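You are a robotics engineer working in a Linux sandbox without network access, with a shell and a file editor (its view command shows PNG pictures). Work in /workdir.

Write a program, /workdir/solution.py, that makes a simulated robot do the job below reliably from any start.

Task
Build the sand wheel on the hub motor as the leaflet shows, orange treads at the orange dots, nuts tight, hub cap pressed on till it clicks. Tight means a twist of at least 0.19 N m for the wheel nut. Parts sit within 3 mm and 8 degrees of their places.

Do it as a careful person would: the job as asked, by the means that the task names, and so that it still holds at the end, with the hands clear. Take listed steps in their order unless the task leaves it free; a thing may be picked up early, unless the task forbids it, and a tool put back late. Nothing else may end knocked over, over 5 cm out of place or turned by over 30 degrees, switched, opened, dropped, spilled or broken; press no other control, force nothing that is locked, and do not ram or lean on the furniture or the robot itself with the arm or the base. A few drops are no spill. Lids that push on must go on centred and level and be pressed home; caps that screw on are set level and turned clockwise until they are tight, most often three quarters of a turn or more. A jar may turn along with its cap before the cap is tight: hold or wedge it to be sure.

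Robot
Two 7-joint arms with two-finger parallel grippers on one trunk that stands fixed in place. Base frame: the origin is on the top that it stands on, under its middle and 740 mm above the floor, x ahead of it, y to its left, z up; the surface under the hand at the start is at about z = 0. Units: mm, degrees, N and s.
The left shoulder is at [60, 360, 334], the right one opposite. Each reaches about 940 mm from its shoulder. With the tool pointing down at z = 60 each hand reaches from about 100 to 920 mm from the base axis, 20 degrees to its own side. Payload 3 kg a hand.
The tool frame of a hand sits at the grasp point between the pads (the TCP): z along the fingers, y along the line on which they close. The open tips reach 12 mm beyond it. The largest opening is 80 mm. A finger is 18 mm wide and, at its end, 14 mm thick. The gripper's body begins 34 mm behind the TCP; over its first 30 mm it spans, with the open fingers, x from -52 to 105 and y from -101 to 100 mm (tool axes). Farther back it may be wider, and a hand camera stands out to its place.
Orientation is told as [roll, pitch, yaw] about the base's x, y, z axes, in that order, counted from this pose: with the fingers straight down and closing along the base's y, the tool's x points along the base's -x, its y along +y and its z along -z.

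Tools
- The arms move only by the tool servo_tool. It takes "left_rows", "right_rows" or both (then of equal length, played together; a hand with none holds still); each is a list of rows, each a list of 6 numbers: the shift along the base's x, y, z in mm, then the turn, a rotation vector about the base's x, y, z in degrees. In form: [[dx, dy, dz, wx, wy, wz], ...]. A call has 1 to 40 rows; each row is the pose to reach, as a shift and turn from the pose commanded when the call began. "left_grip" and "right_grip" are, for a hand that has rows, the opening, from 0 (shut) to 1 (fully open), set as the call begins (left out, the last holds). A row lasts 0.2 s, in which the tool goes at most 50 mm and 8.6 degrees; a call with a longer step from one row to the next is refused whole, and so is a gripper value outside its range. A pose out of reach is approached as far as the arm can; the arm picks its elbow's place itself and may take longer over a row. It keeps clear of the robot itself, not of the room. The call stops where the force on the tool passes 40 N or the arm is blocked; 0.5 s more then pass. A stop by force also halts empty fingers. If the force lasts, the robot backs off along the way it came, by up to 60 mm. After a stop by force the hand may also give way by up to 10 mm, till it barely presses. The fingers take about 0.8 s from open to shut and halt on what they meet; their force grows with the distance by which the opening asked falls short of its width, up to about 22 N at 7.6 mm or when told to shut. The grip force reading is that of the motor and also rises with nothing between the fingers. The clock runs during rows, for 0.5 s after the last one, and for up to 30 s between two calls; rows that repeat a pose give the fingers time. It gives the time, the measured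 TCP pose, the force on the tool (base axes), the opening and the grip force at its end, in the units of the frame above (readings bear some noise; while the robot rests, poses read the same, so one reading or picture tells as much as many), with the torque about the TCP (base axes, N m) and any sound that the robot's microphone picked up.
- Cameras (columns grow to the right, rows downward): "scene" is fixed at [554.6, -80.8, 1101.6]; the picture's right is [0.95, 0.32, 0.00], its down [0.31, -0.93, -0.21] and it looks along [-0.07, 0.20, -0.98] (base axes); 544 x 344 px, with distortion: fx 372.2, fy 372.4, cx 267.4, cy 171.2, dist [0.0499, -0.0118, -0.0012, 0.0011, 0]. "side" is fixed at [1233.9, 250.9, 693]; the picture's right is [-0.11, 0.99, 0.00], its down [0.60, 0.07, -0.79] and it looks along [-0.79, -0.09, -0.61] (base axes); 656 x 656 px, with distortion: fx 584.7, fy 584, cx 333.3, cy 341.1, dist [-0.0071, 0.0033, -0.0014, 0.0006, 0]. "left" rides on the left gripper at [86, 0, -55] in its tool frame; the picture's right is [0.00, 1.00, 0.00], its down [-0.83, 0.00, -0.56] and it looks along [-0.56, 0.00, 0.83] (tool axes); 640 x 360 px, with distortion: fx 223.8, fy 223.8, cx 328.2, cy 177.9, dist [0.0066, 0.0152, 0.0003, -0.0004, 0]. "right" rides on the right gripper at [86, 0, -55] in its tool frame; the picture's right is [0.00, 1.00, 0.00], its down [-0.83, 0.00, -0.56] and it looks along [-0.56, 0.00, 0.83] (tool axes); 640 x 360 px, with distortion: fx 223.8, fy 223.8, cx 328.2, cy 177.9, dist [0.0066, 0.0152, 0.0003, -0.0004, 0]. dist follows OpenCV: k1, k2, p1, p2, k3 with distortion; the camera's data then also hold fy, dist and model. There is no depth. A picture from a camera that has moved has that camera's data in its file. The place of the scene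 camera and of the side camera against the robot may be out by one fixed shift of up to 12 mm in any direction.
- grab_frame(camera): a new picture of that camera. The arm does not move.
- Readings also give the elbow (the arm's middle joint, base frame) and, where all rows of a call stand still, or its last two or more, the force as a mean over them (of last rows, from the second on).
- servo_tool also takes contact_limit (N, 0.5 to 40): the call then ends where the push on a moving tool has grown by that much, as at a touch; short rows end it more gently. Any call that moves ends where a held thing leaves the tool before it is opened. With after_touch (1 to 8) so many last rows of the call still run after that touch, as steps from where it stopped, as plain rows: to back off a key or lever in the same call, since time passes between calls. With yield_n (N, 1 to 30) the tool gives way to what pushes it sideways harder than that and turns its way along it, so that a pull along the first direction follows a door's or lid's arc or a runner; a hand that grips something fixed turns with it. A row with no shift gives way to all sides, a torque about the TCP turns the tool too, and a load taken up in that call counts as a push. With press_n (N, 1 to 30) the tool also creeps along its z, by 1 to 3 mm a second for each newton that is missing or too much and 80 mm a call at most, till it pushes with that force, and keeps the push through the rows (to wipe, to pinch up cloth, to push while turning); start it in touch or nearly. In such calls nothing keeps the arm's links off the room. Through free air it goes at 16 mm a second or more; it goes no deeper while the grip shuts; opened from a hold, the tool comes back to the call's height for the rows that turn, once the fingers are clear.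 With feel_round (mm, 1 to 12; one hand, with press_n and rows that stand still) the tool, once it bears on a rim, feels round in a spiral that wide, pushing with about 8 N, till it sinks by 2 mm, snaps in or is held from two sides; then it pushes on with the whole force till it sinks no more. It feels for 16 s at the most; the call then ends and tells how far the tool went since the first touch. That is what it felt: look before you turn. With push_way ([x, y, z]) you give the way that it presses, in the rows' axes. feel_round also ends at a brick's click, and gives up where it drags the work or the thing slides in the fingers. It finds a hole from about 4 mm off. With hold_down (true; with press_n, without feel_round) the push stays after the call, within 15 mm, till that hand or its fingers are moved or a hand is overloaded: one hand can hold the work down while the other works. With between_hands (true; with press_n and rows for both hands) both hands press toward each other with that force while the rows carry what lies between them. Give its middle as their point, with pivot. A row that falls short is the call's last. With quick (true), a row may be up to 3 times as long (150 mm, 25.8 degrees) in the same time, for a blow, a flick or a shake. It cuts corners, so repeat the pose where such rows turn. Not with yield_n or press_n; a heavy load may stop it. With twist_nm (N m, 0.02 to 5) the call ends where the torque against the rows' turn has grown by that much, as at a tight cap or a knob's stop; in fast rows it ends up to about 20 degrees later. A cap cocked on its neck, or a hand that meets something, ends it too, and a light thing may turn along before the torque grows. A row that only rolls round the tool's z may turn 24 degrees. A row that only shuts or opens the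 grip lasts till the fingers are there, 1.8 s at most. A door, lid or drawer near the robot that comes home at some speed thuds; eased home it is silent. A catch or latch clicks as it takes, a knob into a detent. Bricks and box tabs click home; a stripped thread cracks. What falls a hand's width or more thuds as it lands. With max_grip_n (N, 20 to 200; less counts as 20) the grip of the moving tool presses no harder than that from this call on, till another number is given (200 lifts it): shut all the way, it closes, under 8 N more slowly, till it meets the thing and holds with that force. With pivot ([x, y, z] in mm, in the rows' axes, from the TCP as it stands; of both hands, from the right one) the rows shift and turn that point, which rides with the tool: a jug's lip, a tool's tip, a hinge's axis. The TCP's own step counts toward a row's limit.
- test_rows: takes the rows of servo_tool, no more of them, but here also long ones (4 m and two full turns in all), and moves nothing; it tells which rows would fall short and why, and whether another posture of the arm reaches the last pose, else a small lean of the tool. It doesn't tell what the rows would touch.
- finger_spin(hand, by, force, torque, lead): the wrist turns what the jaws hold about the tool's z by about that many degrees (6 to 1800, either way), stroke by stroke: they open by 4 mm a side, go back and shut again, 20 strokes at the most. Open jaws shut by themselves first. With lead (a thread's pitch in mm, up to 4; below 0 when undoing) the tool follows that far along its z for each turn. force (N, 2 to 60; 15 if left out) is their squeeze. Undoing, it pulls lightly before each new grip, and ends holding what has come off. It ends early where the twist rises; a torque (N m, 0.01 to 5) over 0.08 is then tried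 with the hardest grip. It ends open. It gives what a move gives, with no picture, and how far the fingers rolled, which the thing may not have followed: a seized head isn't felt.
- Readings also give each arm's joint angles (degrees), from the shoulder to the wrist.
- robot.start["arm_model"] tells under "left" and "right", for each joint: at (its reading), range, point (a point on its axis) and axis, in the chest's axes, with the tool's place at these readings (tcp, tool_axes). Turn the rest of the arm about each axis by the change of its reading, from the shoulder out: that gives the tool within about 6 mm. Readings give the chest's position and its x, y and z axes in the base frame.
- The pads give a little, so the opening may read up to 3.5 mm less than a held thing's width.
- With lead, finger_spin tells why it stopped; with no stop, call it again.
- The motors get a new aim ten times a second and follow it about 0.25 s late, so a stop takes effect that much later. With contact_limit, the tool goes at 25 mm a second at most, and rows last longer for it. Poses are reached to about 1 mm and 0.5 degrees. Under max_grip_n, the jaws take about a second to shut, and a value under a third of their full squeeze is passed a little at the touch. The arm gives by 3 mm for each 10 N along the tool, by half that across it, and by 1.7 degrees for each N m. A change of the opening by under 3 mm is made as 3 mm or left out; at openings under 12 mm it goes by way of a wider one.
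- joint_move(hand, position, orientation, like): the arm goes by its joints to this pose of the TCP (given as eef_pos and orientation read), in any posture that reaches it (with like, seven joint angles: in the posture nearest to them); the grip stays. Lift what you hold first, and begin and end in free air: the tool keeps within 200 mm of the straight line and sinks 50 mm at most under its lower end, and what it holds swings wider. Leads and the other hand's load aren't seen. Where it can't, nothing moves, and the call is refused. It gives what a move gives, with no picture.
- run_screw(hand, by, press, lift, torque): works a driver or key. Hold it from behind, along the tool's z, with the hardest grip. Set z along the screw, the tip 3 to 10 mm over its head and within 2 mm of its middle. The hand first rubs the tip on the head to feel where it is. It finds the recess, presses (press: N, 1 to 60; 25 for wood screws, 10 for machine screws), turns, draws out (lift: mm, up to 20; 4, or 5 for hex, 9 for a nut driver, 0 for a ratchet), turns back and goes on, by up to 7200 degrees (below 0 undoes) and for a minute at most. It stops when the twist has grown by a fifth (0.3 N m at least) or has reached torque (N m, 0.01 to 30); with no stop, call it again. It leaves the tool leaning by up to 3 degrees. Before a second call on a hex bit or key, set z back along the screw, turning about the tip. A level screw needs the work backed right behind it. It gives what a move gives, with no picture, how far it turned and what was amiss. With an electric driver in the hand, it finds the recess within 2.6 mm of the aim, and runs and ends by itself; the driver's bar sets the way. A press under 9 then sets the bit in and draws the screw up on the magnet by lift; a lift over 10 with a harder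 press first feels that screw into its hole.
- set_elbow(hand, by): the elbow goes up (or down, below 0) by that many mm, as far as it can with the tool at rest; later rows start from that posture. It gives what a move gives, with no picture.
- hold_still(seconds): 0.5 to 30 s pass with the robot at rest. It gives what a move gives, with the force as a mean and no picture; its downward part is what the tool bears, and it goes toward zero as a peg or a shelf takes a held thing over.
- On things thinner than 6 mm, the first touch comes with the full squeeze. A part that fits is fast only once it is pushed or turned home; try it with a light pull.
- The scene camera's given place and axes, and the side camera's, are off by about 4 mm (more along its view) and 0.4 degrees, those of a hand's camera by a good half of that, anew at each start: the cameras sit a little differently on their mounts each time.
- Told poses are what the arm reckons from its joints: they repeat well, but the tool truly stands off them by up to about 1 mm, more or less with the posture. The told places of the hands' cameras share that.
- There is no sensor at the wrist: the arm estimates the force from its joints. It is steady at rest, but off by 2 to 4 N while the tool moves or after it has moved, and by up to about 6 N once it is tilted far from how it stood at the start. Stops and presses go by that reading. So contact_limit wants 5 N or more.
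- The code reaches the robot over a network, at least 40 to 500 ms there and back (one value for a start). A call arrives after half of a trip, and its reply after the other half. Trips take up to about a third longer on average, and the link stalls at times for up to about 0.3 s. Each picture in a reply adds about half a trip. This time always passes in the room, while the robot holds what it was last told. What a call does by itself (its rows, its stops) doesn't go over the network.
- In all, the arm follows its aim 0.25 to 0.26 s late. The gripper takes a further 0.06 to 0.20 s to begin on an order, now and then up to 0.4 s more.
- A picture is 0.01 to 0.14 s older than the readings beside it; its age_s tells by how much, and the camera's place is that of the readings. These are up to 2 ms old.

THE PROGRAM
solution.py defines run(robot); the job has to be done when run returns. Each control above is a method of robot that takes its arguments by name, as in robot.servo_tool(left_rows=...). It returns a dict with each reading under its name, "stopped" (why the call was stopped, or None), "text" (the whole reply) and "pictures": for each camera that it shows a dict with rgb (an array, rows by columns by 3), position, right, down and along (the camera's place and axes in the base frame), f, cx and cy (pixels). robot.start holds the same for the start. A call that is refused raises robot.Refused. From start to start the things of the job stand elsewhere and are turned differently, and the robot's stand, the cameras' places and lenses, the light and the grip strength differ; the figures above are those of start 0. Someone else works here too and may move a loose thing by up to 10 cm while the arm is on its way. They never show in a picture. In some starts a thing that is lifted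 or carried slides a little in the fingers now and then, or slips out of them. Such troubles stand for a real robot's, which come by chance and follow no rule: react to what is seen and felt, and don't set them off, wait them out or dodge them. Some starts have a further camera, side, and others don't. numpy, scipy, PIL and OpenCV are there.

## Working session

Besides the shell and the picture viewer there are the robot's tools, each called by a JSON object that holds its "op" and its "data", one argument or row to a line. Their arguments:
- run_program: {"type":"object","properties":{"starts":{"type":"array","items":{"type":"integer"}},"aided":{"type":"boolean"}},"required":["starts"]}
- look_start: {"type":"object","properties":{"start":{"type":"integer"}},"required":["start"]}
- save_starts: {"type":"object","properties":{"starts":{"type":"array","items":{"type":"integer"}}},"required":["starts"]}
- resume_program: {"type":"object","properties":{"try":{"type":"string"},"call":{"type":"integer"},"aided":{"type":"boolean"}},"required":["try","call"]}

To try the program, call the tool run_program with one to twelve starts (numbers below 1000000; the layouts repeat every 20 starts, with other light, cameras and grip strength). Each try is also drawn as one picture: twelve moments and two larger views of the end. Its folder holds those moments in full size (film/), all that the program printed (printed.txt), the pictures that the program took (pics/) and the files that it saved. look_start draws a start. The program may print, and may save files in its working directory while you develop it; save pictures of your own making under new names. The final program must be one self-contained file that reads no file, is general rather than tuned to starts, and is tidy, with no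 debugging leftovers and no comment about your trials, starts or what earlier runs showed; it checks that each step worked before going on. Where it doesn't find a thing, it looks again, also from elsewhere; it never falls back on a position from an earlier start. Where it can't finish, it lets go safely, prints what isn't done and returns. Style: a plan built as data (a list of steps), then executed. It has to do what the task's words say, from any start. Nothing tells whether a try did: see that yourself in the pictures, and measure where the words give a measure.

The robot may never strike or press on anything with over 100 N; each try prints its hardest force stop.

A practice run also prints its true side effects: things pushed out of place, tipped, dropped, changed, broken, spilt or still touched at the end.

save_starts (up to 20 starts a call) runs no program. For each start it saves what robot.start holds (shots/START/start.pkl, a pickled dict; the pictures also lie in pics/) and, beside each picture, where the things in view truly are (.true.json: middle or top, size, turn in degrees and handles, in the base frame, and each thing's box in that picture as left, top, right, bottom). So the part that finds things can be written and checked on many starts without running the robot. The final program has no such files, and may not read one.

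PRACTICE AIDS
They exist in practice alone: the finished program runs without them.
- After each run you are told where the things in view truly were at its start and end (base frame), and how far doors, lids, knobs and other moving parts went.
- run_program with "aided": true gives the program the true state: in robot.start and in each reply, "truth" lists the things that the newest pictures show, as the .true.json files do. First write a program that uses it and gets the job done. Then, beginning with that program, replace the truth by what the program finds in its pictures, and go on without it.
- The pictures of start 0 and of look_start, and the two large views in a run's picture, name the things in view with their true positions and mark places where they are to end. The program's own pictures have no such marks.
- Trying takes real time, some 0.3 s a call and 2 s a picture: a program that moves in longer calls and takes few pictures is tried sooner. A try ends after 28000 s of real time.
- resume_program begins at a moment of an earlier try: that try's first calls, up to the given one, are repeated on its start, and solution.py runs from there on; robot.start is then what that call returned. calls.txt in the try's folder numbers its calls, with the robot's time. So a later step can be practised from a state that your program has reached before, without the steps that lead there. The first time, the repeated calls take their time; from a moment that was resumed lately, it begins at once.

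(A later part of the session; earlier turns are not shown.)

```bash
cd /workdir; cat src/h_job.py
```

```text
# ---------------------------------------------------------------- doing the job

HOMES = {"left": over((500, 540, 320), 0), "right": over((490, -470, 380), 10)}

# Where the hands look over the bench from: x and y from the motor's axis, yaw and pitch.
SURVEY = {"right": [(300, -60, 20, 0), (210, 80, 70, 0), (90, 100, 90, 10), (-50, 110, 90, 10),
                    (-180, 100, 110, 10), (-290, 60, 110, 0), (-250, -40, 60, 10)],
          "left": [(-150, 170, -150, 20), (-30, 160, -90, 15), (110, 160, -90, 15), (230, 170, -90, 15),
                   (340, 170, -90, 10), (300, 200, 0, -10)]}
OUTSKIRTS = [(-220, 320), (30, 320), (280, 320), (-330, 100), (0, 0), (400, 80), (380, -180), (-300, -120)]

TIGHT = 0.19        # N m
NUT_GAP = 38        # the opening with which the jaws go round a nut on the wheel
ROLL_ROOM = 250     # how far the wrist has to be able to roll on: finger_spin may make two strokes in one


class Job:
    def __init__(self, robot):
        self.hands = [Hand(robot, side, HOMES[side]) for side in ("left", "right")]
        self.bench = Bench()
        self.planner = Planner(self.bench, self.hands)
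        self.done = set()
        self.lost = []          # where parts were last known that have gone missing
        self.shaken = False     # whether the board may have been pushed

    # ------------------------------------------------------------ moving

    def travel(self, hand, goal, gap=None, then=()):
        """Go through free air, if there is a way; the other hand makes room unless they work together."""
        other = self.planner.other(hand)
        if goal is not hand.home and not other.load:
            self.park(other)
        rows = self.planner.way(hand, goal, gap, then)
        if rows is None and (goal is hand.home or hand.strayed() and not other.load):
            hand.straighten()
            rows = self.planner.way(hand, goal, gap, then)
        if rows is None:
            self.planner.failed.append((hand, then[-1] if len(then) else goal))
            return False
        stop = hand.cruise(rows, gap)
        self.check_load(hand)
        if not stop and 2.5 < apart(hand.pose, goal)[0] < 30:
            stop = hand.move(goal)
        if stop or apart(hand.pose, goal)[0] > 8:
            self.planner.failed.append((hand, then[-1] if len(then) else goal))
            raise Trouble(f"the {hand.side} hand did not get to {goal[:3, 3].round()}: {stop}")
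        return True

    def park(self, hand):
        if apart(hand.pose, hand.home)[0] > 20:
            if not self.travel(hand, hand.home):
                raise Trouble(f"the {hand.side} hand has no way back to its side")
            if hand.strayed():
                hand.straighten()

    def check_load(self, hand):
        if hand.load and hand.reply["stopped"]:
            hand.play([hand.aim] * 3)
        if hand.load and hand.gap < 4:
            part, hand.load = hand.load, None
            self.lose(part)
            raise Trouble(f"the {part.kind.name} slipped out of the {hand.side} hand at {part.place.round()}")

    # ------------------------------------------------------------ looking

    def look(self, hand):
        view = hand.look()
        if self.bench.board is not None:
            view.tints = tints(view, moved(self.bench.board, BOARD.solids), BOARD_TOP)
        return view

    def look_round(self, place, count, hands=None, back=130.0, pitches=(0,)):
        """Views of a place from up to so many sides."""
        views, hands = [], hands or sorted(self.hands, key=lambda hand: np.linalg.norm(hand.pose[:3, 3] - place))
        sides = list(zip(np.arange(count) * 360 / count - 150, itertools.cycle(pitches)))
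        for hand in hands:
            for yaw, pitch in list(sides):
                tools = np.array([over(place, yaw + a, pitch + b, back) for b in (0, 20) for a in (0, 30, -30)])
                able = np.isfinite(self.planner.costs(hand, tools, 80, self.bench.things(), (), 9.0))
                if any(self.travel(hand, tool, 80) for tool in tools[able][:2]):
                    views.append(self.look(hand))
                    sides.remove((yaw, pitch))
        return views

    def unseat(self, part):
        """Count a part as loose again, and all steps that were done to it as not done."""
        if part.step:
            self.done -= {step for step in self.done if part.step in (step, step.after)}
            part.step = None

    def lose(self, part):
        self.unseat(part)
        self.bench.parts.remove(part)
        self.lost.append(part.place.copy())

    def find_motor(self):
        hand = self.hands[1]
        for x, y, yaw in ((470, -30, 90), (470, 20, 0), (330, 0, 60), (620, 0, 60)):
            if self.travel(hand, over((x, y, 300), yaw, 20), 80):
                pose, score = find_level(MOTOR, 55, FLANGE_HEIGHT, self.look(hand), range(0, 360, 15))[0]
                if score > PLAIN:
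                    self.bench.parts = [Part(HUB, upright(pose), "fixed")]
                    return
        raise Trouble("the hub motor is not to be seen")

    def calibrate(self):
        """Learn how each hand's camera sits, from the motor seen from all sides."""
        motor, poses = self.bench.of(HUB)[0], []
        near = [heading(motor.pose[:3, 0]) + a for a in (-4, 0, 4)]
        for hand in self.hands:
            hand.mount.error, hand.mount.offset = np.eye(4), np.zeros(3)
            views = self.look_round(motor.place, 4, [hand], 155, (-10, 22))
            seen = [(view, *find_level(MOTOR, 55, FLANGE_HEIGHT, view, near)[0]) for view in views]
            seen = [(view, pose) for view, pose, score in seen if score > SURE and apart(pose, motor.pose)[0] < 30]
            if len(seen) < 3:
                raise Trouble(f"the {hand.side} camera showed the motor in only {len(seen)} views")
            slopes = np.vstack([np.c_[np.eye(3), -view.told[:3, :3]] for view, _ in seen] + [np.r_[UP, 0, 0, 0]])
            places = np.concatenate([pose[:3, 3] for _, pose in seen] + [[FLANGE_HEIGHT]])
            place, error = np.split(np.linalg.lstsq(slopes, places, rcond=None)[0], 2)
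            hand.mount.error = shift(*error)
            pose, score = fit(MOTOR, frame(place, UP, seen[0][1][:3, 1]), [view for view, _ in seen],
                              give=level(3, 2, 0.5, 0.15), mount=hand.mount)
            if score < PLAIN:
                raise Trouble(f"the {hand.side} camera's views of the motor do not agree")
            poses.append(upright(pose))
        motor.pose = stepped(poses[0], between(*poses) / 2)
        for hand, pose in zip(self.hands, poses):
            hand.mount.offset = motor.place - pose[:3, 3]
        self.bench.board = motor.pose @ shift(z=-FLANGE_HEIGHT) @ turn(z=-90)

    def survey(self, aside=0.0):
        """Look over the whole bench for the parts."""
        views = []
        for hand in self.hands[::-1]:
            for x, y, yaw, pitch in SURVEY[hand.side]:
                tools = [self.bench.board @ over((x + aside, y, z), yaw + aside, pitch) for z in (180, 230)]
                if any(self.travel(hand, tool, 80) for tool in tools):
                    views.append(self.look(hand))
        self.bench.take_stock(views, np.array([0, -140, 1.5]), np.array([930, 340, 75]))

    def search(self, place):
        """Look for missing parts round a place."""
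        low = np.array([place[0] - 150, place[1] - 150, 1.5])
        on_wheel = np.linalg.norm((place - self.bench.of(HUB)[0].place)[:2]) < 200
        views = self.look_round(np.r_[place[:2], 60 if on_wheel else 20], 6, back=170, pitches=(-18, 0))
        if len(views) > 2:
            self.bench.take_stock(views, low, low + [300, 300, 180 if on_wheel else 80])

    def hunt(self, kind):
        """Look for a part that has gone missing: over the bench anew, then on the table all round it."""
        self.survey(aside=25.0 * (-1) ** len(self.planner.failed))
        for x, y in OUTSKIRTS:
            if not self.bench.loose(kind):
                self.search(apply(self.bench.board, [x, y, 0]))

    def sight(self, hand, part, guesses, view=None):
        """Fit a part in the hand's camera, beginning at the guesses. Tells the pose and its score."""
        other = self.planner.other(hand)
        screens = np.concatenate([self.bench.screens(part), moved(other.pose, gripper(round(other.gap)).solids)])
        doubt, colour = PLAIN if part.kind.shape is TREAD else 1.0, 0.35
        if part in (hand.load, other.load):
            doubt, colour = SURE + 0.08, 0.0
        view = view or self.look(hand)
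        pose, score = identify(part.kind, guesses, [view], screens, doubt, colour)
        if part.kind in DARK_PARTS:     # they look a little larger, and so nearer, than they are
            pose = shift(*(0.008 * (pose[:3, 3] - view.eye))) @ pose
        if part.kind is WHEEL_NUT and pose[2, 3] < 40:
            pose = self.bench.surfaced(NUT, pose, view.eye)
        return part.kind.shape.nearest(pose, part.pose), score

    def sight_load(self, hand):
        """See how the part really sits in the fingers. Gives the view."""
        part, view = hand.load, self.look(hand)
        pose, score = self.sight(hand, part, [part.pose], view)
        if score < PLAIN:
            slips = [hand.pose @ shift(x, 0, z) @ turn(y=a) @ inv(hand.grasp)
                     for x in (-6, 0, 6) for z in (-6, 0, 6, 12) for a in (-40, -20, 0, 20, 40)]
            slipped, rival = self.sight(hand, part, slips, view)
            if rival > score + 0.05:
                pose, score = slipped, rival
        slid, ray = pose[:3, 3] - part.place, unit(part.place - view.eye)
        if np.linalg.norm(np.cross(slid, ray)) < 2.5:     # one picture tells the distance only roughly
            pose = shift(*(-0.5 * (slid @ ray) * ray)) @ pose
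        if score > SURE:
            overturned = angle(pose[:3, 2], part.pose[:3, 2]) > 70
            part.pose, hand.grasp = pose, inv(pose) @ hand.pose
            if overturned:
                raise Trouble(f"the {part.kind.name} is held another way up than was thought")
        return view

    # ------------------------------------------------------------ taking and giving

    def grip(self, take):
        """From the stand-off, close in on a part and shut the jaws on it."""
        hand, start = take.hand, take.hand.aim
        hand.move(take.tool @ shift(z=8 - STAND_OFF))
        hand.feel_toward(take.tool, 5, 10)
        short = apart(hand.pose, take.tool)[0]
        if short < 3.5:
            hand.set_gap(0)
            if abs(hand.gap - take.width) < 4.5:
                return
        felt = f"shut to {hand.gap} mm" if short < 3.5 else f"stopped {short:.0f} mm short"
        hand.set_gap(take.gap)
        hand.move(start)
        self.planner.failed.append((hand, take.tool))
        raise Trouble(f"the {hand.side} hand {felt} at the {take.part.kind.name}")

    def release(self, hand):
        hand.load = None
        hand.set_gap(hand.gap + LET_GO)
        hand.move(hand.aim @ shift(z=-STAND_OFF), 20)

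    def pick(self, parts, seats=None):
        """Lift one of the parts. Gives the hand that holds it."""
        refused, put_off = [], []
        for take in itertools.chain(self.planner.picks(parts, seats), put_off):
            hand, part = take.hand, take.part
            if take in refused or len(refused) > 80:
                continue
            if refused and take not in put_off and self.planner.shunned(hand, take.tool):
                put_off.append(take)
                continue
            onward = [take.tool @ shift(z=2), *take.lift(take.tool), take.tool]
            if not self.travel(hand, take.tool @ shift(z=-STAND_OFF), take.gap, onward):
                refused.append(take)
                continue
            pose, score = self.sight(hand, part, [part.pose])
            if score < SURE or part.kind.shape.differs(pose, part.pose) > 7:
                self.planner.failed.append((hand, take.tool))
                if score > PLAIN:
                    part.pose = pose
                else:
                    self.lose(part)
                raise Trouble(f"the {part.kind.name} at {part.place.round()} is not as it was seen before")
            part.pose = upright(pose, 1.5 if part.kind in RIMS else 7.0 if part.kind.shape.round_part else 4.0)
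            self.grip(take)
            hand.load, hand.grasp, self.planner.leeway = part, inv(part.pose) @ hand.pose, LEEWAY
            for pose, pace in zip(take.lift(hand.aim), (5, 15)):
                hand.move(pose, pace)
            self.check_load(hand)
            self.sight_load(hand)
            return hand
        return None

    def hand_over(self, giver, seats):
        """Pass the held part to the other hand, in a grasp that can seat it."""
        part, taker = giver.load, self.planner.other(giver)
        ends, tried = self.planner.seating_costs(taker, part, seats), 0
        for _, index in self.planner.partners(part, giver.grasp, giver.gap, ends)[:8]:
            take = Take(taker, part, index, part.kind.grasps.widths[index] + 14, 0.0)
            for place in self.planner.meeting_places(giver, part, giver.grasp, giver.gap, index)[:3]:
                tried += 1
                if tried > 8 or not self.travel(giver, place @ giver.grasp):
                    continue
                self.sight_load(giver)
                if not self.travel(taker, take.tool @ shift(z=-STAND_OFF), take.gap, [take.tool]):
                    continue
                pose, score = self.sight(taker, part, [part.pose])
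                if score > SURE:
                    giver.grasp, part.pose = inv(pose) @ giver.pose, pose
                room = clearance(gripper(round(take.gap)), take.tool, [(gripper(round(giver.gap)), giver.pose)])[0]
                if room < 0.5 or apart(taker.aim, take.tool)[1] > 70:
                    raise Trouble(f"the {part.kind.name} has slid too far to be handed over")
                self.grip(take)
                taker.load, taker.grasp = part, inv(part.pose) @ taker.pose
                self.release(giver)
                self.park(giver)
                self.check_load(taker)
                self.sight_load(taker)
                return taker
        raise Trouble(f"the {part.kind.name} can't be passed on as it is held; it has to be set down and taken anew")

    def set_down(self, hand):
        """Set the held part down on a free spot."""
        part = hand.load
        for place in self.planner.resting_places(hand):
            if self.travel(hand, shift(z=30) @ place @ hand.grasp, then=[place @ hand.grasp]):
                self.sight_load(hand)
                hand.move(shift(z=12) @ place @ hand.grasp, 10)
                hand.feel_toward(shift(z=-4) @ place @ hand.grasp, 2, 6, 9)
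                self.check_load(hand)
                self.release(hand)
                part.pose, score = self.sight(hand, part, [place])
                if score < SURE:
                    self.lose(part)
                return
        raise Trouble(f"there is no free spot in reach for the {part.kind.name}")

    def move_aside(self, parts):
        hand = self.pick(parts)
        if hand is None:
            raise Trouble(f"no hand can take the {parts[0].kind.name} at {parts[0].place.round()}")
        self.set_down(hand)

    def free(self, parts):
        """For parts that no hand can take: move a neighbour aside, or else look anew and let the fingers go closer."""
        def helps(*without):
            return any(self.planner.takes(part, self.bench.things(part, *without)) for part in parts)

        near = [other for other in self.bench.loose(*SMALL_PARTS) if other not in parts
                and min(np.linalg.norm(other.place - part.place) for part in parts) < 140]
        hand = self.pick([other for other in near if helps(other)] or (near if helps(*near) else []))
        if hand:
            self.set_down(hand)
        else:
            self.planner.leeway = -1.5
            self.lose(parts[0])

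    def make_room(self):
        """Move aside each part that the wheel would cover or shut in as it grows."""
        wheel = (WHOLE_WHEEL, self.bench.board)
        for part in self.bench.loose(*SMALL_PARTS):
            if np.linalg.norm((part.place - self.bench.board[:3, 3])[:2]) < 190:
                takes = self.planner.takes(part, self.bench.things(*self.bench.loose()) + [wheel])
                lifted = [shift(z=rise) @ part.pose for rise in (0, 30, 60)]
                if len(takes) < 6 or clearance(part.kind.shape, lifted, [wheel]).min() < 0:
                    self.move_aside([part])

    # ------------------------------------------------------------ building

    def seat_of(self, step):
        return self.bench.of(step.base)[0].pose @ step.seat

    def mount(self, step):
        """Fetch a part of the step's kind and seat it."""
        kind = step.kind
        if not self.bench.loose(kind):
            self.hunt(kind)
        parts = self.bench.loose(kind)
        if not parts:
            raise Trouble(f"no loose {kind.name} is to be seen")
        seats = np.array([self.seat_of(step) @ turn(z=a) for a in range(0, 360, kind.symmetry)])
        way_in = [shift(z=rise) @ seats[0] for rise in (0, 30, 60)]
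        for part in self.bench.loose():
            if clearance(kind.shape, way_in, [(part.kind.shape, part.pose)]).min() < 0:
                if part.kind is kind:
                    parts = [part]
                else:
                    self.move_aside([part])
        hand = self.pick(parts, seats)
        if hand is None:
            self.free(parts)
            raise Trouble(f"no hand could take the {kind.name} at {parts[0].place.round()}")
        if not np.isfinite(self.planner.seat_costs(hand, hand.load, hand.grasp, hand.gap, seats)).any():
            hand = self.hand_over(hand, seats)
        self.seat(hand, step, seats)

    def aim_at_seat(self, hand, step, seat):
        """Look at the held part and at what it goes on, in one picture. Gives the seat as seen."""
        view, base = self.sight_load(hand), self.bench.of(step.base)[0]
        pose, score = fit(base.kind.shape, base.pose, [view], (2, 1.5, 1, 1), level(1, 0.3, 0.7, 0.2),
                          self.bench.screens(base))
        if not np.isfinite(self.planner.seat_costs(hand, hand.load, hand.grasp, hand.gap, seat[None])[0]):
            raise Trouble(f"the {step.kind.name} has slid too far in the fingers to be seated")
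        return pose @ inv(base.pose) @ seat if score > SURE else seat

    def seat(self, hand, step, seats):
        """Lower the held part into its place, let go, and see that it sits there."""
        part, kind = hand.load, step.kind
        above, near = shift(z=kind.entry + 30), shift(z=kind.entry + 9)
        if kind.shape is TREAD:
            above, near = shift(6, 0, 2 * TREAD_HALF + 18), shift(3) @ near
        costs = self.planner.seat_costs(hand, part, hand.grasp, hand.gap, seats)
        planned = next((seat for seat in seats[np.argsort(costs)[:min(3, np.isfinite(costs).sum())]]
                        if self.travel(hand, seat @ above @ hand.grasp, then=[seat @ hand.grasp])), None)
        if planned is None:
            raise Trouble(f"the {hand.side} hand finds no way to seat the {kind.name}")
        seat = self.aim_at_seat(hand, step, planned)
        hand.move(seat @ above @ hand.grasp)
        for attempt in range(4):
            hand.move(seat @ near @ hand.grasp, 5, contact_limit=8)
            self.check_load(hand)
            seat = self.aim_at_seat(hand, step, planned)
            hand.move(seat @ shift(z=kind.entry + 3) @ hand.grasp, 4, contact_limit=8)
            hand.move(seat @ shift(z=kind.deepest) @ hand.grasp, 2 + kind.entry / 40, contact_limit=8)
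            if attempt % 2 and (inv(seat) @ part.pose)[2, 3] > kind.home:
                hand.play([hand.aim] * 2, press_n=10, feel_round=3, push_way=[0, 0, -1])
                self.shaken = True
            self.check_load(hand)
            height = (inv(seat) @ part.pose)[2, 3]
            if height < kind.home:
                break
            print(f"the {kind.name} stopped {height:.0f} mm over its seat")
            hand.move(shift(z=max(0, kind.entry + 6 - height)) @ hand.aim, 5)
        else:
            hand.move(seat @ above @ hand.grasp, 10)
            raise Trouble(f"the {kind.name} does not go in")
        self.release(hand)
        part.pose, part.step = seat @ shift(z=kind.rest), step
        self.confirm(hand, part)

    def sits(self, part):
        """Whether a part, as last seen, is where its step puts it."""
        off = inv(self.seat_of(part.step)) @ part.pose
        turned = 0 if part.kind.shape.round_part else wrap(heading(off[:3, 0]), part.kind.symmetry)
        rise, tilt = (2, 1.8) if part.kind in RIMS else (3.5, 7)
        return (np.hypot(*off[:2, 3]) < 5 and -3 < off[2, 3] < part.kind.rest + rise
                and abs(turned) < 7 and angle(off[:3, 2], UP) < tilt)

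    def confirm(self, hand, part):
        """See that a part is in its seat; if one view leaves doubt, look from all sides."""
        expected = part.pose
        part.pose, score = self.sight(hand, part, [expected])
        if score < SURE or not self.sits(part):
            part.pose = expected
            self.verify([part], self.look_round(expected[:3, 3], 3, back=110))

    def verify(self, parts, views):
        """Check seated parts against the views; those that are not in place are loose or lost again."""
        self.bench.follow_board(views, parts)
        wrong = []
        for part in parts:
            part.pose, score = identify(part.kind, [part.pose], views, self.bench.screens(part), SURE, 0.5)
            if score < SURE:
                self.lose(part)
                wrong.append(part)
            elif not self.sits(part):
                self.unseat(part)
                wrong.append(part)
        if wrong:
            raise Trouble("not in place: " + ", ".join(f"{part.kind.name} at {part.place.round()}" for part in wrong))

    def check_treads(self):
        rim = self.bench.of(WHITE_RIM)[0]
        views = self.look_round(rim.place + 30 * UP, 4, back=130)
        self.verify(self.bench.of(ORANGE_TREAD, BLACK_TREAD), views)

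    def above(self, place, gap, height):
        """Bring a hand, fingers down and with its wrist wound back, to this height over a place on the wheel.

        The arm swings as the wrist rolls, so the left hand is tried first: it is far from the leaflet."""
        tools = np.array([over(place + height * UP, yaw) for yaw in range(0, 360, 30)])
        for hand in self.hands:
            costs = self.planner.costs(hand, tools, gap, self.bench.things())
            costs += np.abs(hand.arm.roll_room(tools) - ROLL_ROOM) / 20
            if any(np.isfinite(costs[i]) and self.travel(hand, tools[i], gap) for i in np.argsort(costs)[:3]):
                return hand
        raise Trouble(f"no hand gets over {place.round()}")

    def seated_by(self, step):
        return next(part for part in self.bench.parts if part.step is step)

    def reach_nut(self, step):
        """See how high a nut stands on its stud, and put the open jaws round it. Gives the hand and the height."""
        nut, seat = self.seated_by(step), self.seat_of(step)[:3, 3]
        hand = self.above(seat, NUT_GAP, 50)
        self.confirm(hand, nut)
        hand = self.above(seat, NUT_GAP, 50)
        height = np.clip(nut.place[2] - seat[2] - 0.5, 0.5, 7)
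        if hand.move(shift(z=height + 15.5 - 50) @ hand.aim, 5, contact_limit=10):
            raise Trouble("the fingers have met something on their way round the nut")
        return hand, height

    def screw_down(self, step):
        """Spin a nut down its stud until it meets the rim."""
        nearly = 0
        for _ in range(6):
            hand, height = self.reach_nut(step)
            stop = hand.call("finger_spin", hand=hand.side, by=780, force=25, torque=0.3, lead=1.0)
            hand.move(shift(z=30) @ hand.aim, 10)
            nearly += height < 3
            if nearly == 2 or (stop and height < 4):
                return
        raise Trouble("the nut does not go down its stud")

    def tighten(self, step):
        """Turn a nut on with the hardest grip until the fingers slip, and test that it bears the twist asked for.

        Where they slip early, long and slow strokes work the nut on a little further."""
        hand, _ = self.reach_nut(step)
        start = hand.aim

        def stroke(degrees, swing, **options):
            hand.set_gap(0)
            stop = hand.play(line(start, start @ turn(z=degrees), swing=swing), **options)
            held = hand.twist
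            hand.set_gap(NUT_GAP)
            twist = held - hand.twist
            hand.move(start)
            return twist, bool(stop)

        twists = [stroke(24, 4)[0] for _ in range(7)]
        if np.mean(twists[2:]) < TIGHT + 0.03:
            for _ in range(4):
                stroke(72, 1)
        borne = sum(stroke(24, 2, twist_nm=TIGHT)[1] for _ in range(3))
        stroke(24, 4)
        hand.move(shift(z=30) @ start, 10)
        if borne < 2:
            raise Trouble(f"the nut does not yet bear {TIGHT} N m")

    def press_home(self, step):
        """Press the cap down with the shut fingers until it clicks."""
        cap, seat = self.seated_by(step), self.seat_of(step)[:3, 3]
        hand = self.above(seat, 0, 45)
        top, touching = hand.aim, shift(z=-22) @ hand.aim
        for force in (18, 30, 30):
            hand.move(touching, 2, contact_limit=6)
            hand.play([hand.aim] * 8, press_n=force)
            hand.move(top, 10)
            hand.move(top)
            if force > 18 and any("snap" in either.heard or "click" in either.heard for either in self.hands):
                hand.move(shift(z=20) @ top, gap=60)
                self.confirm(hand, cap)
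                return
        raise Trouble("the cap has not clicked")

    def clear_hands(self):
        for hand in self.hands:
            self.park(hand)

    # ------------------------------------------------------------ mending

    def tidy_up(self):
        """After trouble: set down what a hand still holds, and look for what has gone missing."""
        for hand in self.hands:
            self.check_load(hand)
            if hand.load:
                self.park(self.planner.other(hand))
                self.set_down(hand)
        if self.shaken:
            self.bench.follow_board(self.look_round(self.bench.of(HUB)[0].place + 40 * UP, 4, back=130))
            self.shaken = False
        while self.lost:
            place = self.lost.pop()
            if self.bench.missing():
                self.search(place)

    def let_go(self):
        """Lower what a hand still holds until it rests, open the jaws and clear the hands."""
        for hand in self.hands:
            if hand.load:
                hand.move(shift(z=-hand.pose[2, 3]) @ hand.aim, 5, contact_limit=8)
                self.release(hand)
        self.clear_hands()
```

```bash
cd /workdir; cat src/g_plan.py; cat src/f_bench.py
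```

```text
# ---------------------------------------------------------------- choosing grasps and ways

LET_GO = 8.0    # by how much the jaws open to let a part go
LEEWAY = 1.0    # the room that the fingers keep from other things as they come to a part


@dataclass(eq=False)
class Take:
    """A way for a hand to take a part: the number of the grasp, and the opening to come with."""
    hand: Hand
    part: Part
    index: int
    gap: float
    cost: float

    @property
    def grasp(self):
        return self.part.kind.grasps.poses[self.index]

    @property
    def width(self):
        return self.part.kind.grasps.widths[self.index]

    @property
    def tool(self):
        return self.part.pose @ self.grasp

    def lift(self, tool):
        """The two poses by which the part is lifted; a small one leaves the way the fingers came."""
        first = shift(z=20) @ tool
        return [first, first @ shift(z=-30) if self.part.kind.shape in (NUT, CAP) else shift(z=30) @ first]


class Planner:
    """Chooses poses and ways that the arms reach without touching anything."""

    def __init__(self, bench, hands):
        self.bench, self.hands = bench, hands
        self.failed = []    # hands and tool poses that have not worked
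        self.leeway = LEEWAY

    def other(self, hand):
        return self.hands[hand is self.hands[0]]

    @staticmethod
    def arm_room(hand, joints, things):
        """How near the wrist and the forearm come to the things."""
        points = hand.arm.forward(joints)[1]
        middles = points[:, 4:5] + np.linspace(0, 0.6, 4)[:, None] * (points[:, 3:4] - points[:, 4:5])
        large = [moved(pose, body.solids) for body, pose in things if body.reach > 60 and body is not FEET]
        return outside(np.concatenate(large), middles).min(1) - 65

    def costs(self, hand, tools, gaps, things, moves=(shift(z=-20), shift(z=-STAND_OFF)), least=1.0):
        """How awkward it is for a hand to come to each tool pose; infinite where it can't."""
        tools = np.reshape(tools, (-1, 4, 4))
        gaps, costs = np.round(gaps + np.zeros(len(tools))).astype(int), np.full(len(tools), np.inf)
        for gap in set(gaps):
            k, room = np.flatnonzero(gaps == gap), np.full(len(tools), np.inf)
            for move in (np.eye(4), *moves):
                room[k] = np.minimum(room[k], clearance(gripper(gap), tools[k] @ move, things))
                k = k[room[k] > least]
            if len(k):
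                joints, margin = hand.arm.solve(tools[k])
                margin = np.minimum(margin, hand.arm.solve(tools[k] @ shift(z=-STAND_OFF))[1])
                cost = 5 * np.exp(-np.maximum(margin, 0) / 15) + 8 * np.exp(-room[k] / 3)
                costs[k] = np.where((margin > 5) & (self.arm_room(hand, joints, things) > 0), cost, np.inf)
        return costs

    def shunned(self, hand, tool):
        """How many times the hand has failed at about this pose."""
        return sum(hand is who and np.all(np.less(apart(tool, pose), (25, 14))) for who, pose in self.failed)

    def takes(self, part, things):
        """The ways in which a resting part can be taken."""
        grasps, takes, axis = part.kind.grasps, [], part.pose[:3, 2]
        if part.kind.shape.round_part and abs(axis[2]) < 0.87:      # on its side, one line of its grasps is made level
            part.pose = frame(part.place, axis, np.cross(UP, axis))
        tools = part.pose @ grasps.poses
        steep = np.flatnonzero(lean(tools) < 62)
        near_feet = ramp(clearance(gripper(40), tools[steep], [(FEET, np.eye(4))], 30.0), 30, 5)
        for hand in self.hands:
            costs = [self.costs(hand, tools[steep], grasps.widths[steep] + spare, things, least=self.leeway) + extra
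                     for spare, extra in ((14, 0), (7, 2))]
            for k, wide, narrow, crowded in zip(steep, *costs, near_feet):
                cost = min(wide, narrow) + grasps.costs[k] + (lean(tools[k]) / 22) ** 2 + 14 * crowded
                take = Take(hand, part, k, grasps.widths[k] + (14 if wide <= narrow else 7), cost)
                if cost < np.inf and clearance(
                        gripper(round(take.width)), take.lift(tools[k]), things, 1.0).min() > self.leeway - 1:
                    takes.append(take)
        return takes

    def lies_free(self, part):
        """Whether the part can be lifted without lifting another."""
        lifted = [shift(z=rise) @ part.pose for rise in (6, 14, 25, 40)]
        return clearance(part.kind.shape, lifted, self.bench.bodies(part), 1.0).min() > -2

    def seat_costs(self, hand, part, grasp, width, seats):
        """How awkward each of the seats is for a part held in this way."""
        tools = seats @ shift(z=part.kind.home) @ grasp
        costs = self.costs(hand, tools, width + LET_GO, self.bench.things(part), least=-1.5)
        return np.where(lean(tools) < 52, costs + (lean(tools) / 15) ** 2, np.inf)

    def seating_costs(self, hand, part, seats):
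        """For each of a part's grasps, the cost of its best seat."""
        grasps = part.kind.grasps
        costs = np.full(len(grasps.poses), np.inf)
        k = np.flatnonzero(grasps.seating)
        seats = seats[:1] if part.kind.shape.round_part else seats
        tools = seats[:, None] @ shift(z=part.kind.home) @ grasps.poses[k]
        gaps = np.tile(grasps.widths[k] + LET_GO, len(seats))
        found = self.costs(hand, tools, gaps, self.bench.things(part), least=0.0)
        costs[k] = found.reshape(len(seats), -1).min(0) + (lean(grasps.poses[k]) / 15) ** 2
        if part.kind.shape.round_part:
            twins = np.abs(grasps.poses[k, None, 2] - grasps.poses[None, k, 2]).sum(2) < 0.01
            costs[k] = np.where(twins, costs[k], np.inf).min(1)
        return costs

    def picks(self, parts, seats=None):
        """Ways to take one of the parts: to seat it at once, then to hand it over, then to set it down."""
        takes = [take for part in [part for part in parts if self.lies_free(part)] or parts
                 for take in self.takes(part, self.bench.things(part))]
        for take in takes:
            take.cost += 6 * self.shunned(take.hand, take.tool) + apart(take.hand.pose, take.tool)[0] / 600
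        takes.sort(key=lambda take: take.cost)
        if takes and seats is not None:
            ends = {hand: self.seating_costs(hand, takes[0].part, seats) for hand in self.hands}
            direct = sorted((take.cost + ends[take.hand][take.index], i) for i, take in enumerate(takes))
            yield from (takes[i] for cost, i in direct if cost < 22)
            pairs = [(take.cost + cost, i, index) for i, take in enumerate(takes[:250]) for cost, index in
                     self.partners(take.part, take.grasp, take.width, ends[self.other(take.hand)])[:2]]
            for _, i, index in sorted(pairs)[:60]:
                if self.meeting_places(takes[i].hand, takes[i].part, takes[i].grasp, takes[i].width, index):
                    yield takes[i]
        yield from sorted(takes, key=lambda take: take.cost + min(
            (cost for _, cost in self.rests(take.part.kind.shape, take.grasp, take.width)), default=50))

    @staticmethod
    def partners(part, grasp, width, ends):
        """Costs and numbers of the grasps in which a second hand can take over a held part to seat it."""
        grasps, found = part.kind.grasps, []
        spread = np.degrees(np.arccos(np.clip(grasps.poses[:, :3, 2] @ grasp[:3, 2], -1, 1)))
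        able = np.isfinite(ends) & (spread > 85)
        giver = [(gripper(round(gap)), grasp) for gap in (width, width + LET_GO)]
        for size in set(grasps.widths[able]):
            k = np.flatnonzero(able & (grasps.widths == size))
            room = clearance(gripper(round(size + 14)), grasps.poses[k], giver)
            k, room = k[room > 2], room[room > 2]
            room = np.minimum(room, clearance(gripper(round(size)), grasps.poses[k], giver))
            found += [(ends[i] + grasps.costs[i] + 25 / gap, i) for i, gap in zip(k, room) if gap > 2]
        return sorted(found)

    def meeting_places(self, giver, part, grasp, width, index):
        """Poses for a part, best first, in which the other hand can take it over in this grasp."""
        taker, taken = self.other(giver), part.kind.grasps.poses[index]
        across = (taken[:3, 2] - grasp[:3, 2]) * (1 if giver.side == "left" else -1)
        own = inv(frame(np.zeros(3), across, -taken[:3, 2] - grasp[:3, 2] + 1e-3 * taken[:3, 0]))
        places = np.array([self.bench.board @ frame((x, 110, z), polar(1, a), UP) @ turn(z=roll) @ own
                           for x, z in ((190, 215), (-150, 240), (120, 300))
                           for a in (65, 90, 115) for roll in range(-90, 91, 30)])
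        things, costs = self.bench.things(part), 0.0
        for hand, held, gap in ((giver, grasp, width), (taker, taken, part.kind.grasps.widths[index])):
            costs += self.costs(hand, places @ held, gap + 14, things, least=9.0) + (lean(places @ held) / 70) ** 2
        costs += places[:, 2, 3] / 100
        return [places[i] for i in np.argsort(costs)[:6] if np.isfinite(costs[i])]

    @staticmethod
    def rests(shape, grasp, width):
        """Poses on a floor, with their costs, in which a part held in this way can be set down."""
        rests = [(shape.resting(up) @ turn(z=a), cost) for up, cost in shape.rests
                 for a in (range(0, 360, 30) if shape.round_part and not up[2] else [0])]
        return [(rest, cost + (lean(rest @ grasp) / 30) ** 2) for rest, cost in rests if lean(rest @ grasp) < 65
                and apply(rest @ grasp, gripper(round(width + LET_GO)).dots)[:, 2].min() > -1.5]

    def resting_places(self, hand):
        """Poses, best first, in which the held part could be set down on a free spot."""
        part, spots = hand.load, self.bench.free_spots(hand.load)[:30:3]
        found = []
        for rest, cost in self.rests(part.kind.shape, hand.grasp, hand.gap):
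            if part.kind.shape is TREAD and rest[2, 2] > 0.99:      # on its tab, it stands well only between rails
                found += [(pose, cost) for pose in self.bench.free_rails(part)]
                cost += 25
            found += [(shift(*spot) @ turn(z=a) @ rest, cost + 0.3 * i)
                      for i, spot in enumerate(spots) for a in range(0, 360, 45)]
        if not found:
            return []
        places, costs = (np.array(column) for column in zip(*found))
        tools = shift(z=2) @ places @ hand.grasp
        costs += self.costs(hand, tools, hand.gap + LET_GO, self.bench.things(part), least=0.0)
        return [places[i] for i in np.argsort(costs)[:12] if np.isfinite(costs[i])]

    def way(self, hand, goal, gap=None, then=()):
        """Rows through free air to the goal, from which the arm can go on through `then`; or None."""
        other = self.other(hand)
        things = self.bench.things(hand.load) + [(gripper(round(other.gap)), other.pose)]
        moving = [(gripper(round(max(hand.gap, gap or 0))), np.eye(4))]
        moving += [(hand.load.kind.shape, inv(hand.grasp))] if hand.load else []
        dots = np.vstack([apply(pose, body.dots) for body, pose in moving])

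        def raised(pose, height):
            return shift(z=max(0.0, height - apply(pose, dots)[:, 2].min())) @ pose

        def is_clear(rows):
            poses = np.array([pose for a, b in zip([hand.aim] + rows, rows) for pose in line(a, b, 23)])
            room = np.min([clearance(body, poses @ pose, things, 14.0) for body, pose in moving], 0)
            steps = np.array([[between(end, pose) for pose in poses] for end in (hand.aim, goal)])
            across = np.linalg.norm(steps[..., [0, 1, 3, 4, 5]], axis=2).min(0)
            need = np.minimum(0.06 * across - 1, 12)
            need = np.where(np.linalg.norm(steps[0], axis=1) < 50, np.minimum(need, room[0] - 2), need)
            return (room > need).all() and self.arm_room(hand, hand.arm.solve(poses)[0], things).min() > 0

        def exits(pose):
            """Ways to leave a pose, or to come to it. Beside the robot's own feet, the first leads away from them."""
            cramped = clearance(gripper(40), pose, [(FEET, np.eye(4))], 60.0)[0] < 60
            inward = shift(*(90 * unit((hub - pose)[:2, 3])), 25) @ pose
            return int(cramped) * [[inward]] + [[], [pose @ shift(z=-80)]]

        hub = over(apply(self.bench.board, [0, 60, 0]) if self.bench.board is not None else goal[:3, 3], 0)
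        detours, asked = list(itertools.product(exits(hand.aim), exits(goal))), 0
        routes = list(itertools.product(([], [hub]), detours, (95, 165, 300)))
        if len(detours) > 4:
            routes.sort(key=lambda route: (len(route[0]), route[2]))
        for middle, (leave, arrive), height in routes:
            ends = [(leave or [hand.aim])[0], *middle, (arrive or [goal])[0]]
            stops = [hand.aim, *leave, *(raised(pose, height) for pose in ends), *arrive, goal]
            if apart(hand.aim, goal)[0] < 70 and apart(hand.aim, goal)[1] < 20 and not asked and height == 95:
                stops = [hand.aim, goal]
            rows = [row for a, b in zip(stops, stops[1:]) for row in hand.sweep(a, b)] + [goal]
            if is_clear(rows):
                if hand.reaches(rows + list(then)):
                    return rows
                asked += 1
                if asked == len(detours) // 2 + 1:
                    break
        return None


# ---------------------------------------------------------------- the kit and the bench

STAND_OFF = 55.0    # from how far back the fingers come to a part, and how far they leave it


def fan(spot, closing, width, cost, most=-1, tilts=range(0, 360, 15), depths=(0,), aside=0.0):
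    """Grasps that close along one line through a spot of a part, with the fingers at each tilt round it.

    most is how far the fingers may lean when they seat the part; below 0 they can't seat it.
    depths and aside draw the hand back, so that only the tips or the corners of the pads grip."""
    start = frame(spot, -UP if abs(closing[2]) < 0.5 else polar(1, 0), closing)
    for tilt, depth in itertools.product(tilts, depths):
        pose = start @ shift(-aside * np.sign(wrap(tilt))) @ turn(y=tilt) @ shift(z=-3 - depth)
        yield pose, width, cost + (depth + aside) / 3, lean(pose) < most + 1


class Grasps:
    """Tool poses in a part's frame, with the width gripped, a cost, and whether they can seat it."""

    def __init__(self, shape, fans):
        poses, widths, costs, seating = (np.array(column) for column in zip(*itertools.chain(*fans)))
        free = np.zeros(len(poses), bool)
        for width in set(widths):
            some = widths == width
            free[some] = clearance(gripper(round(width + 4)), poses[some], [(shape, np.eye(4))], 1.0) > 0
        self.poses, self.widths, self.costs, self.seating = poses[free], widths[free], costs[free], seating[free]


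def tread_grasps():
    lines = []
    for sign in (1, -1):
        for z, cost, most in ((14, 0, 30), (0, 1, -1), (-14, 0.5, -1)):
            lines.append(((4.6, 0, z), sign * polar(1, 90), 52.2, cost + 0.5, most))
        for a, z, cost, most in ((0, 14, 0, 30), (0, -14, 0, -1), (9.5, 0, 1, -1), (8, -9, 1, -1),
                                 (8, 9, 1, -1), (-9, -17, 1.5, -1), (-9, 17, 1.5, -1)):
            lines.append((polar(76.1, a, z) - [SLOT_RADIUS, 0, 0], sign * polar(1, a), 25.8, cost, most))
        lines.append(((0, 0, -TAB_LENGTH / 2), sign * UP, 2 * TREAD_HALF + TAB_LENGTH, 3))
    return Grasps(TREAD, [fan(*one, depths=(0, 4)) for one in lines])


def boss_grasps(shape, height, width, every):
    return Grasps(shape, [fan(height * UP, polar(1, a), width, 0, 0, [0]) for a in range(every // 2, 360, every)])


def round_grasps(shape, length, spots):
    """Grasps across a part's axis, and from end to end; a spot is a height, a width, a cost and a lean."""
    fans = [fan(np.zeros(3), sign * UP, length, 4, depths=(0, 3)) for sign in (1, -1)]
    for z, *rest in spots:
        fans += [fan(z * UP, polar(1, a), *rest[:2], depths=(3,)) for a in (90, 270)]
        fans += [fan(z * UP, polar(1, a), *rest, (*range(0, 360, 15), 52.5, 232.5)) for a in range(10, 360, 20)]
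        fans += [fan(z * UP, polar(1, a), *rest, (-29, -25, 50, 151, 155, 230), aside=7.5) for a in range(0, 360, 9)]
    return Grasps(shape, fans)


@dataclass(eq=False)
class Kind:
    name: str
    count: int
    shape: Shape
    tints: tuple
    grasps: Grasps = None
    symmetry: int = 360     # turned by so many degrees, it sits in the wheel as well
    entry: float = 0.0      # the height over its seat at which it begins to engage,
    home: float = 0.0       # below which it may be let go,
    deepest: float = 0.0    # down to which it is pushed,
    rest: float = 0.0       # and at which it then rests


TREAD_GRASPS = tread_grasps()
NUT_GRASPS = round_grasps(NUT, 22.7, [(11, 25, 0, 15), (5.3, 25, 0.5, -1), (-11, 14.8, 0.5, -1), (-14, 14.8, 1, -1)])
CAP_GRASPS = round_grasps(CAP, 23.5, [(8, 32, 0, 45), (1.5, 32, 0.5, -1), (-4.5, 32, 0.5, -1), (-8, 32, 1, -1)])

HUB = Kind("hub motor", 1, MOTOR, ())
WHITE_RIM = Kind("slotted rim", 1, SLOTTED_RIM, (), boss_grasps(SLOTTED_RIM, 19, 39.5, 20), 120, 74.5, 16, 4, 0)
BLUE_RIM = Kind("outer rim", 1, OUTER_RIM, (BLUE,), boss_grasps(OUTER_RIM, 12.5, 32.5, 30), 120, 22, 3, -3, 0)
ORANGE_TREAD = Kind("orange tread", 3, TREAD, (ORANGE,), TREAD_GRASPS, 360, TAB_LENGTH, 4.2, -2, 0)
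BLACK_TREAD = Kind("black tread", 6, TREAD, (BLACK,), TREAD_GRASPS, 360, TAB_LENGTH, 4.2, -2, 0)
WHEEL_NUT = Kind("wheel nut", 3, NUT, (BLACK, BRASS), NUT_GRASPS, 30, 10, 9, 3, 6.5)
HUB_CAP = Kind("hub cap", 1, CAP, (RED,), CAP_GRASPS, 5, 6.5, 4.5, -1, 1.0)
RIMS, DARK_PARTS = (WHITE_RIM, BLUE_RIM), (HUB_CAP, BLACK_TREAD, WHEEL_NUT)
SMALL_PARTS = (ORANGE_TREAD, *DARK_PARTS)


@dataclass(eq=False)
class Part:
    kind: Kind
    pose: np.ndarray
    step: object = None     # the step that has seated it; None while it is loose

    @property
    def place(self):
        return self.pose[:3, 3]


# In the base frame: the table, the robot's own feet, and the side of the table where the leaflet stands.
TABLE = Body([box(-400, 1500, -900, 900, -200, 0)], np.zeros((1, 3)))
FEET = blocks_body(drum(57, 0, 30, 3, 0), drum(47, 0, 125, 3, 0), drum(26, 0, 900, 3, 0),
                   *(block for y in (360, -360) for block in (
                       drum(80, 0, 140, 60, y), drum(66, 0, 400, 60, y), box(-95, 30, y - 92, y + 92, 0, 60))),
                   pitch=25)
LEAFLET = blocks_body(np.array([(x, y, z) for x, front in ((110, -150), (250, -138), (650, -138), (770, -165))
                                for y, z in ((front, 0), (front - 155, 272), (-430, 0), (-430, 272))], float),
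                      pitch=40)

# From the board's foot under the motor's axis: the board and the holders on it.
FLANGE_HEIGHT, BOARD_TOP = 57.0, 11.0
BOARD = Body([box(-356, 356, -138, 180, -5, BOARD_TOP)], box(-356, 356, -138, 180, 0, BOARD_TOP))
RAILS = [(side * x, y) for x in (154, 237, 320) for side, y in ((-1, 76), (1, 76), (1, 142))]
PEGS, CAP_SEAT, HOLDER_TOP = [(x, 142) for x in (-255, -195, -135)], (-320, 144), 20.0
HOLDERS = [(blocks_body(box(-w, w, -d, d, BOARD_TOP, HOLDER_TOP), pitch=6), shift(*place))
           for w, d, places in ((20, 13, RAILS), (2, 2, PEGS), (21, 21, [CAP_SEAT])) for place in places]
WHOLE_WHEEL = blocks_body(drum(93, FLANGE_HEIGHT, 146), pitch=6)
UNDER_WHEEL = blocks_body(drum(96, 0, FLANGE_HEIGHT + 6))


class Bench:
    """Where the parts are."""

    def __init__(self):
        self.parts, self.board = [], None

    def of(self, *kinds):
        return [part for part in self.parts if part.kind in kinds]

    def loose(self, *kinds):
        return [part for part in self.of(*(kinds or RIMS + SMALL_PARTS)) if part.step is None]

    def missing(self, kinds=RIMS + SMALL_PARTS):
        counts = {kind: kind.count - len(self.of(kind)) for kind in kinds}
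        return {kind: count for kind, count in counts.items() if count > 0}

    def bodies(self, *without):
        return [(part.kind.shape, part.pose) for part in self.parts if part not in without]

    def things(self, *without):
        """All that a hand could touch, but these parts."""
        things = [(body, np.eye(4)) for body in (TABLE, FEET, LEAFLET)] + self.bodies(*without)
        if self.board is not None:
            things += [(BOARD, self.board)] + [(body, self.board @ place) for body, place in HOLDERS]
        return things

    def screens(self, *without):
        """The solids that may hide a part from a camera."""
        return np.concatenate([FEET.solids] + [moved(pose, body.solids) for body, pose in self.bodies(*without)])

    def floor(self, place):
        """The height of the table, the board or the wheel under a place."""
        solids = np.concatenate([moved(self.board, BOARD.solids)] + [
            moved(part.pose, part.kind.shape.solids) for part in self.of(HUB, *RIMS)])
        heights = np.arange(np.floor(place[2]), 0, -1.0)
        below = heights[outside(solids, np.c_[np.tile(place[:2], (len(heights), 1)), heights]) < 0.6]
        return below[0] if len(below) else 0.0

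    def surfaced(self, shape, pose, eye):
        """The pose of a thing seen from the eye, drawn nearer if it would dip into the floor."""
        points, ray = apply(pose, shape.points), eye - pose[:3, 3]
        lowest = points[points[:, 2].argmin()]
        sunk = self.floor(np.r_[lowest[:2], pose[2, 3]]) - lowest[2]
        return shift(*(np.clip(sunk, 0, 5) * ray / max(ray[2], 40))) @ pose

    def free_spots(self, part):
        """Level spots with room round them for a part and a hand, the roomiest first."""
        spots = np.array([(x, y, 0.0) for x in range(-240, 301, 30) for y in (*range(-90, 141, 30), 235, 255)])
        spots = apply(self.board, spots[np.linalg.norm(spots, axis=1) > 150 + part.kind.shape.radius])
        spots[:, 2] = [self.floor(spot + 12 * UP) for spot in spots]
        holders = np.concatenate([moved(self.board @ place, body.solids) for body, place in HOLDERS])
        room = np.minimum(outside(self.screens(part), spots + 8 * UP), outside(holders, spots + 5 * UP) + 15)
        order = np.argsort(-np.minimum(room, 100) + 0.05 * np.linalg.norm(spots - part.place, axis=1))
        return spots[order[room[order] > part.kind.shape.radius + 20]]

    def free_rails(self, part):
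        """The poses in which a tread would stand in a pair of rails, clear of the other parts."""
        poses = np.array([self.board @ shift(x, y, HOLDER_TOP + TREAD_HALF) @ turn(z=a)
                          for x, y in RAILS for a in (90, -90)])
        return poses[clearance(TREAD, poses, self.bodies(part), 20.0) > 15]

    def follow_board(self, views, doubted=()):
        """The board lies loose on the table. If the views show the wheel elsewhere, move all that is built with it."""
        built = [part for part in self.parts if part.step]
        top = max((part for part in self.of(HUB, *RIMS) if part in built and part not in doubted),
                  key=lambda part: part.place[2])
        pose, score = fit(top.kind.shape, top.pose, views, give=level(5, 4), screens=self.screens(top))
        slid, turned = (pose - top.pose)[:2, 3], wrap(heading(pose[:3, 0]) - heading(top.pose[:3, 0]))
        if score > SURE and (np.linalg.norm(slid) > 1.5 or abs(turned) > 1.2):
            move = shift(*(top.place[:2] + slid)) @ turn(z=turned) @ shift(*-top.place[:2])
            self.board = move @ self.board
            for part in built:
                part.pose = move @ part.pose

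    def take_stock(self, views, low, high):
        """Check the loose parts in a box of space against the views, and look there for the missing ones."""
        for part in self.loose():
            if (low < part.place).all() and (part.place < high).all() and len(nearest_views(views, part.place)) > 2:
                part.pose, score = identify(part.kind, [part.pose], views, self.screens(part), PLAIN, 0.5)
                if score < SURE:
                    self.parts.remove(part)
        for kind in self.missing(RIMS):
            self.find_rim(kind, views)
        screens, below = self.screens(), [BOARD] if self.loose(WHITE_RIM) else [BOARD, UNDER_WHEEL]
        below = moved(self.board, np.concatenate([body.solids for body in below]))
        found = find_parts(self.missing(SMALL_PARTS), views, low, high,
                           lambda cells: (outside(screens, cells) < 4) | (outside(below, cells) < 0),
                           screens, self.floor)
        self.parts += [Part(kind, upright(pose)) for kind, pose in found]

    def find_rim(self, kind, views):
        found = []
        for view in views:
            guesses = [pose for pose, _ in find_level(kind.shape, 82, BOARD_TOP + 9, view)
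                       if outside(self.screens(), pose[:3, 3]) > 20]
            found += [identify(kind, [pose], views, self.screens(), 1.0) for pose in guesses[:2]]
            if found and max(score for _, score in found) > PLAIN:
                break
        pose, score = max(found, key=lambda guess: guess[1], default=(None, 0))
        if score > SURE:
            self.parts.append(Part(kind, upright(pose, 1.5)))


def upright(pose, within=4.0):
    """The pose with its z axis made plumb, if it nearly is."""
    for up in (UP, -UP):
        if angle(pose[:3, 2], up) < within:
            return frame(pose[:3, 3], up, pose[:3, 1])
    return pose
```

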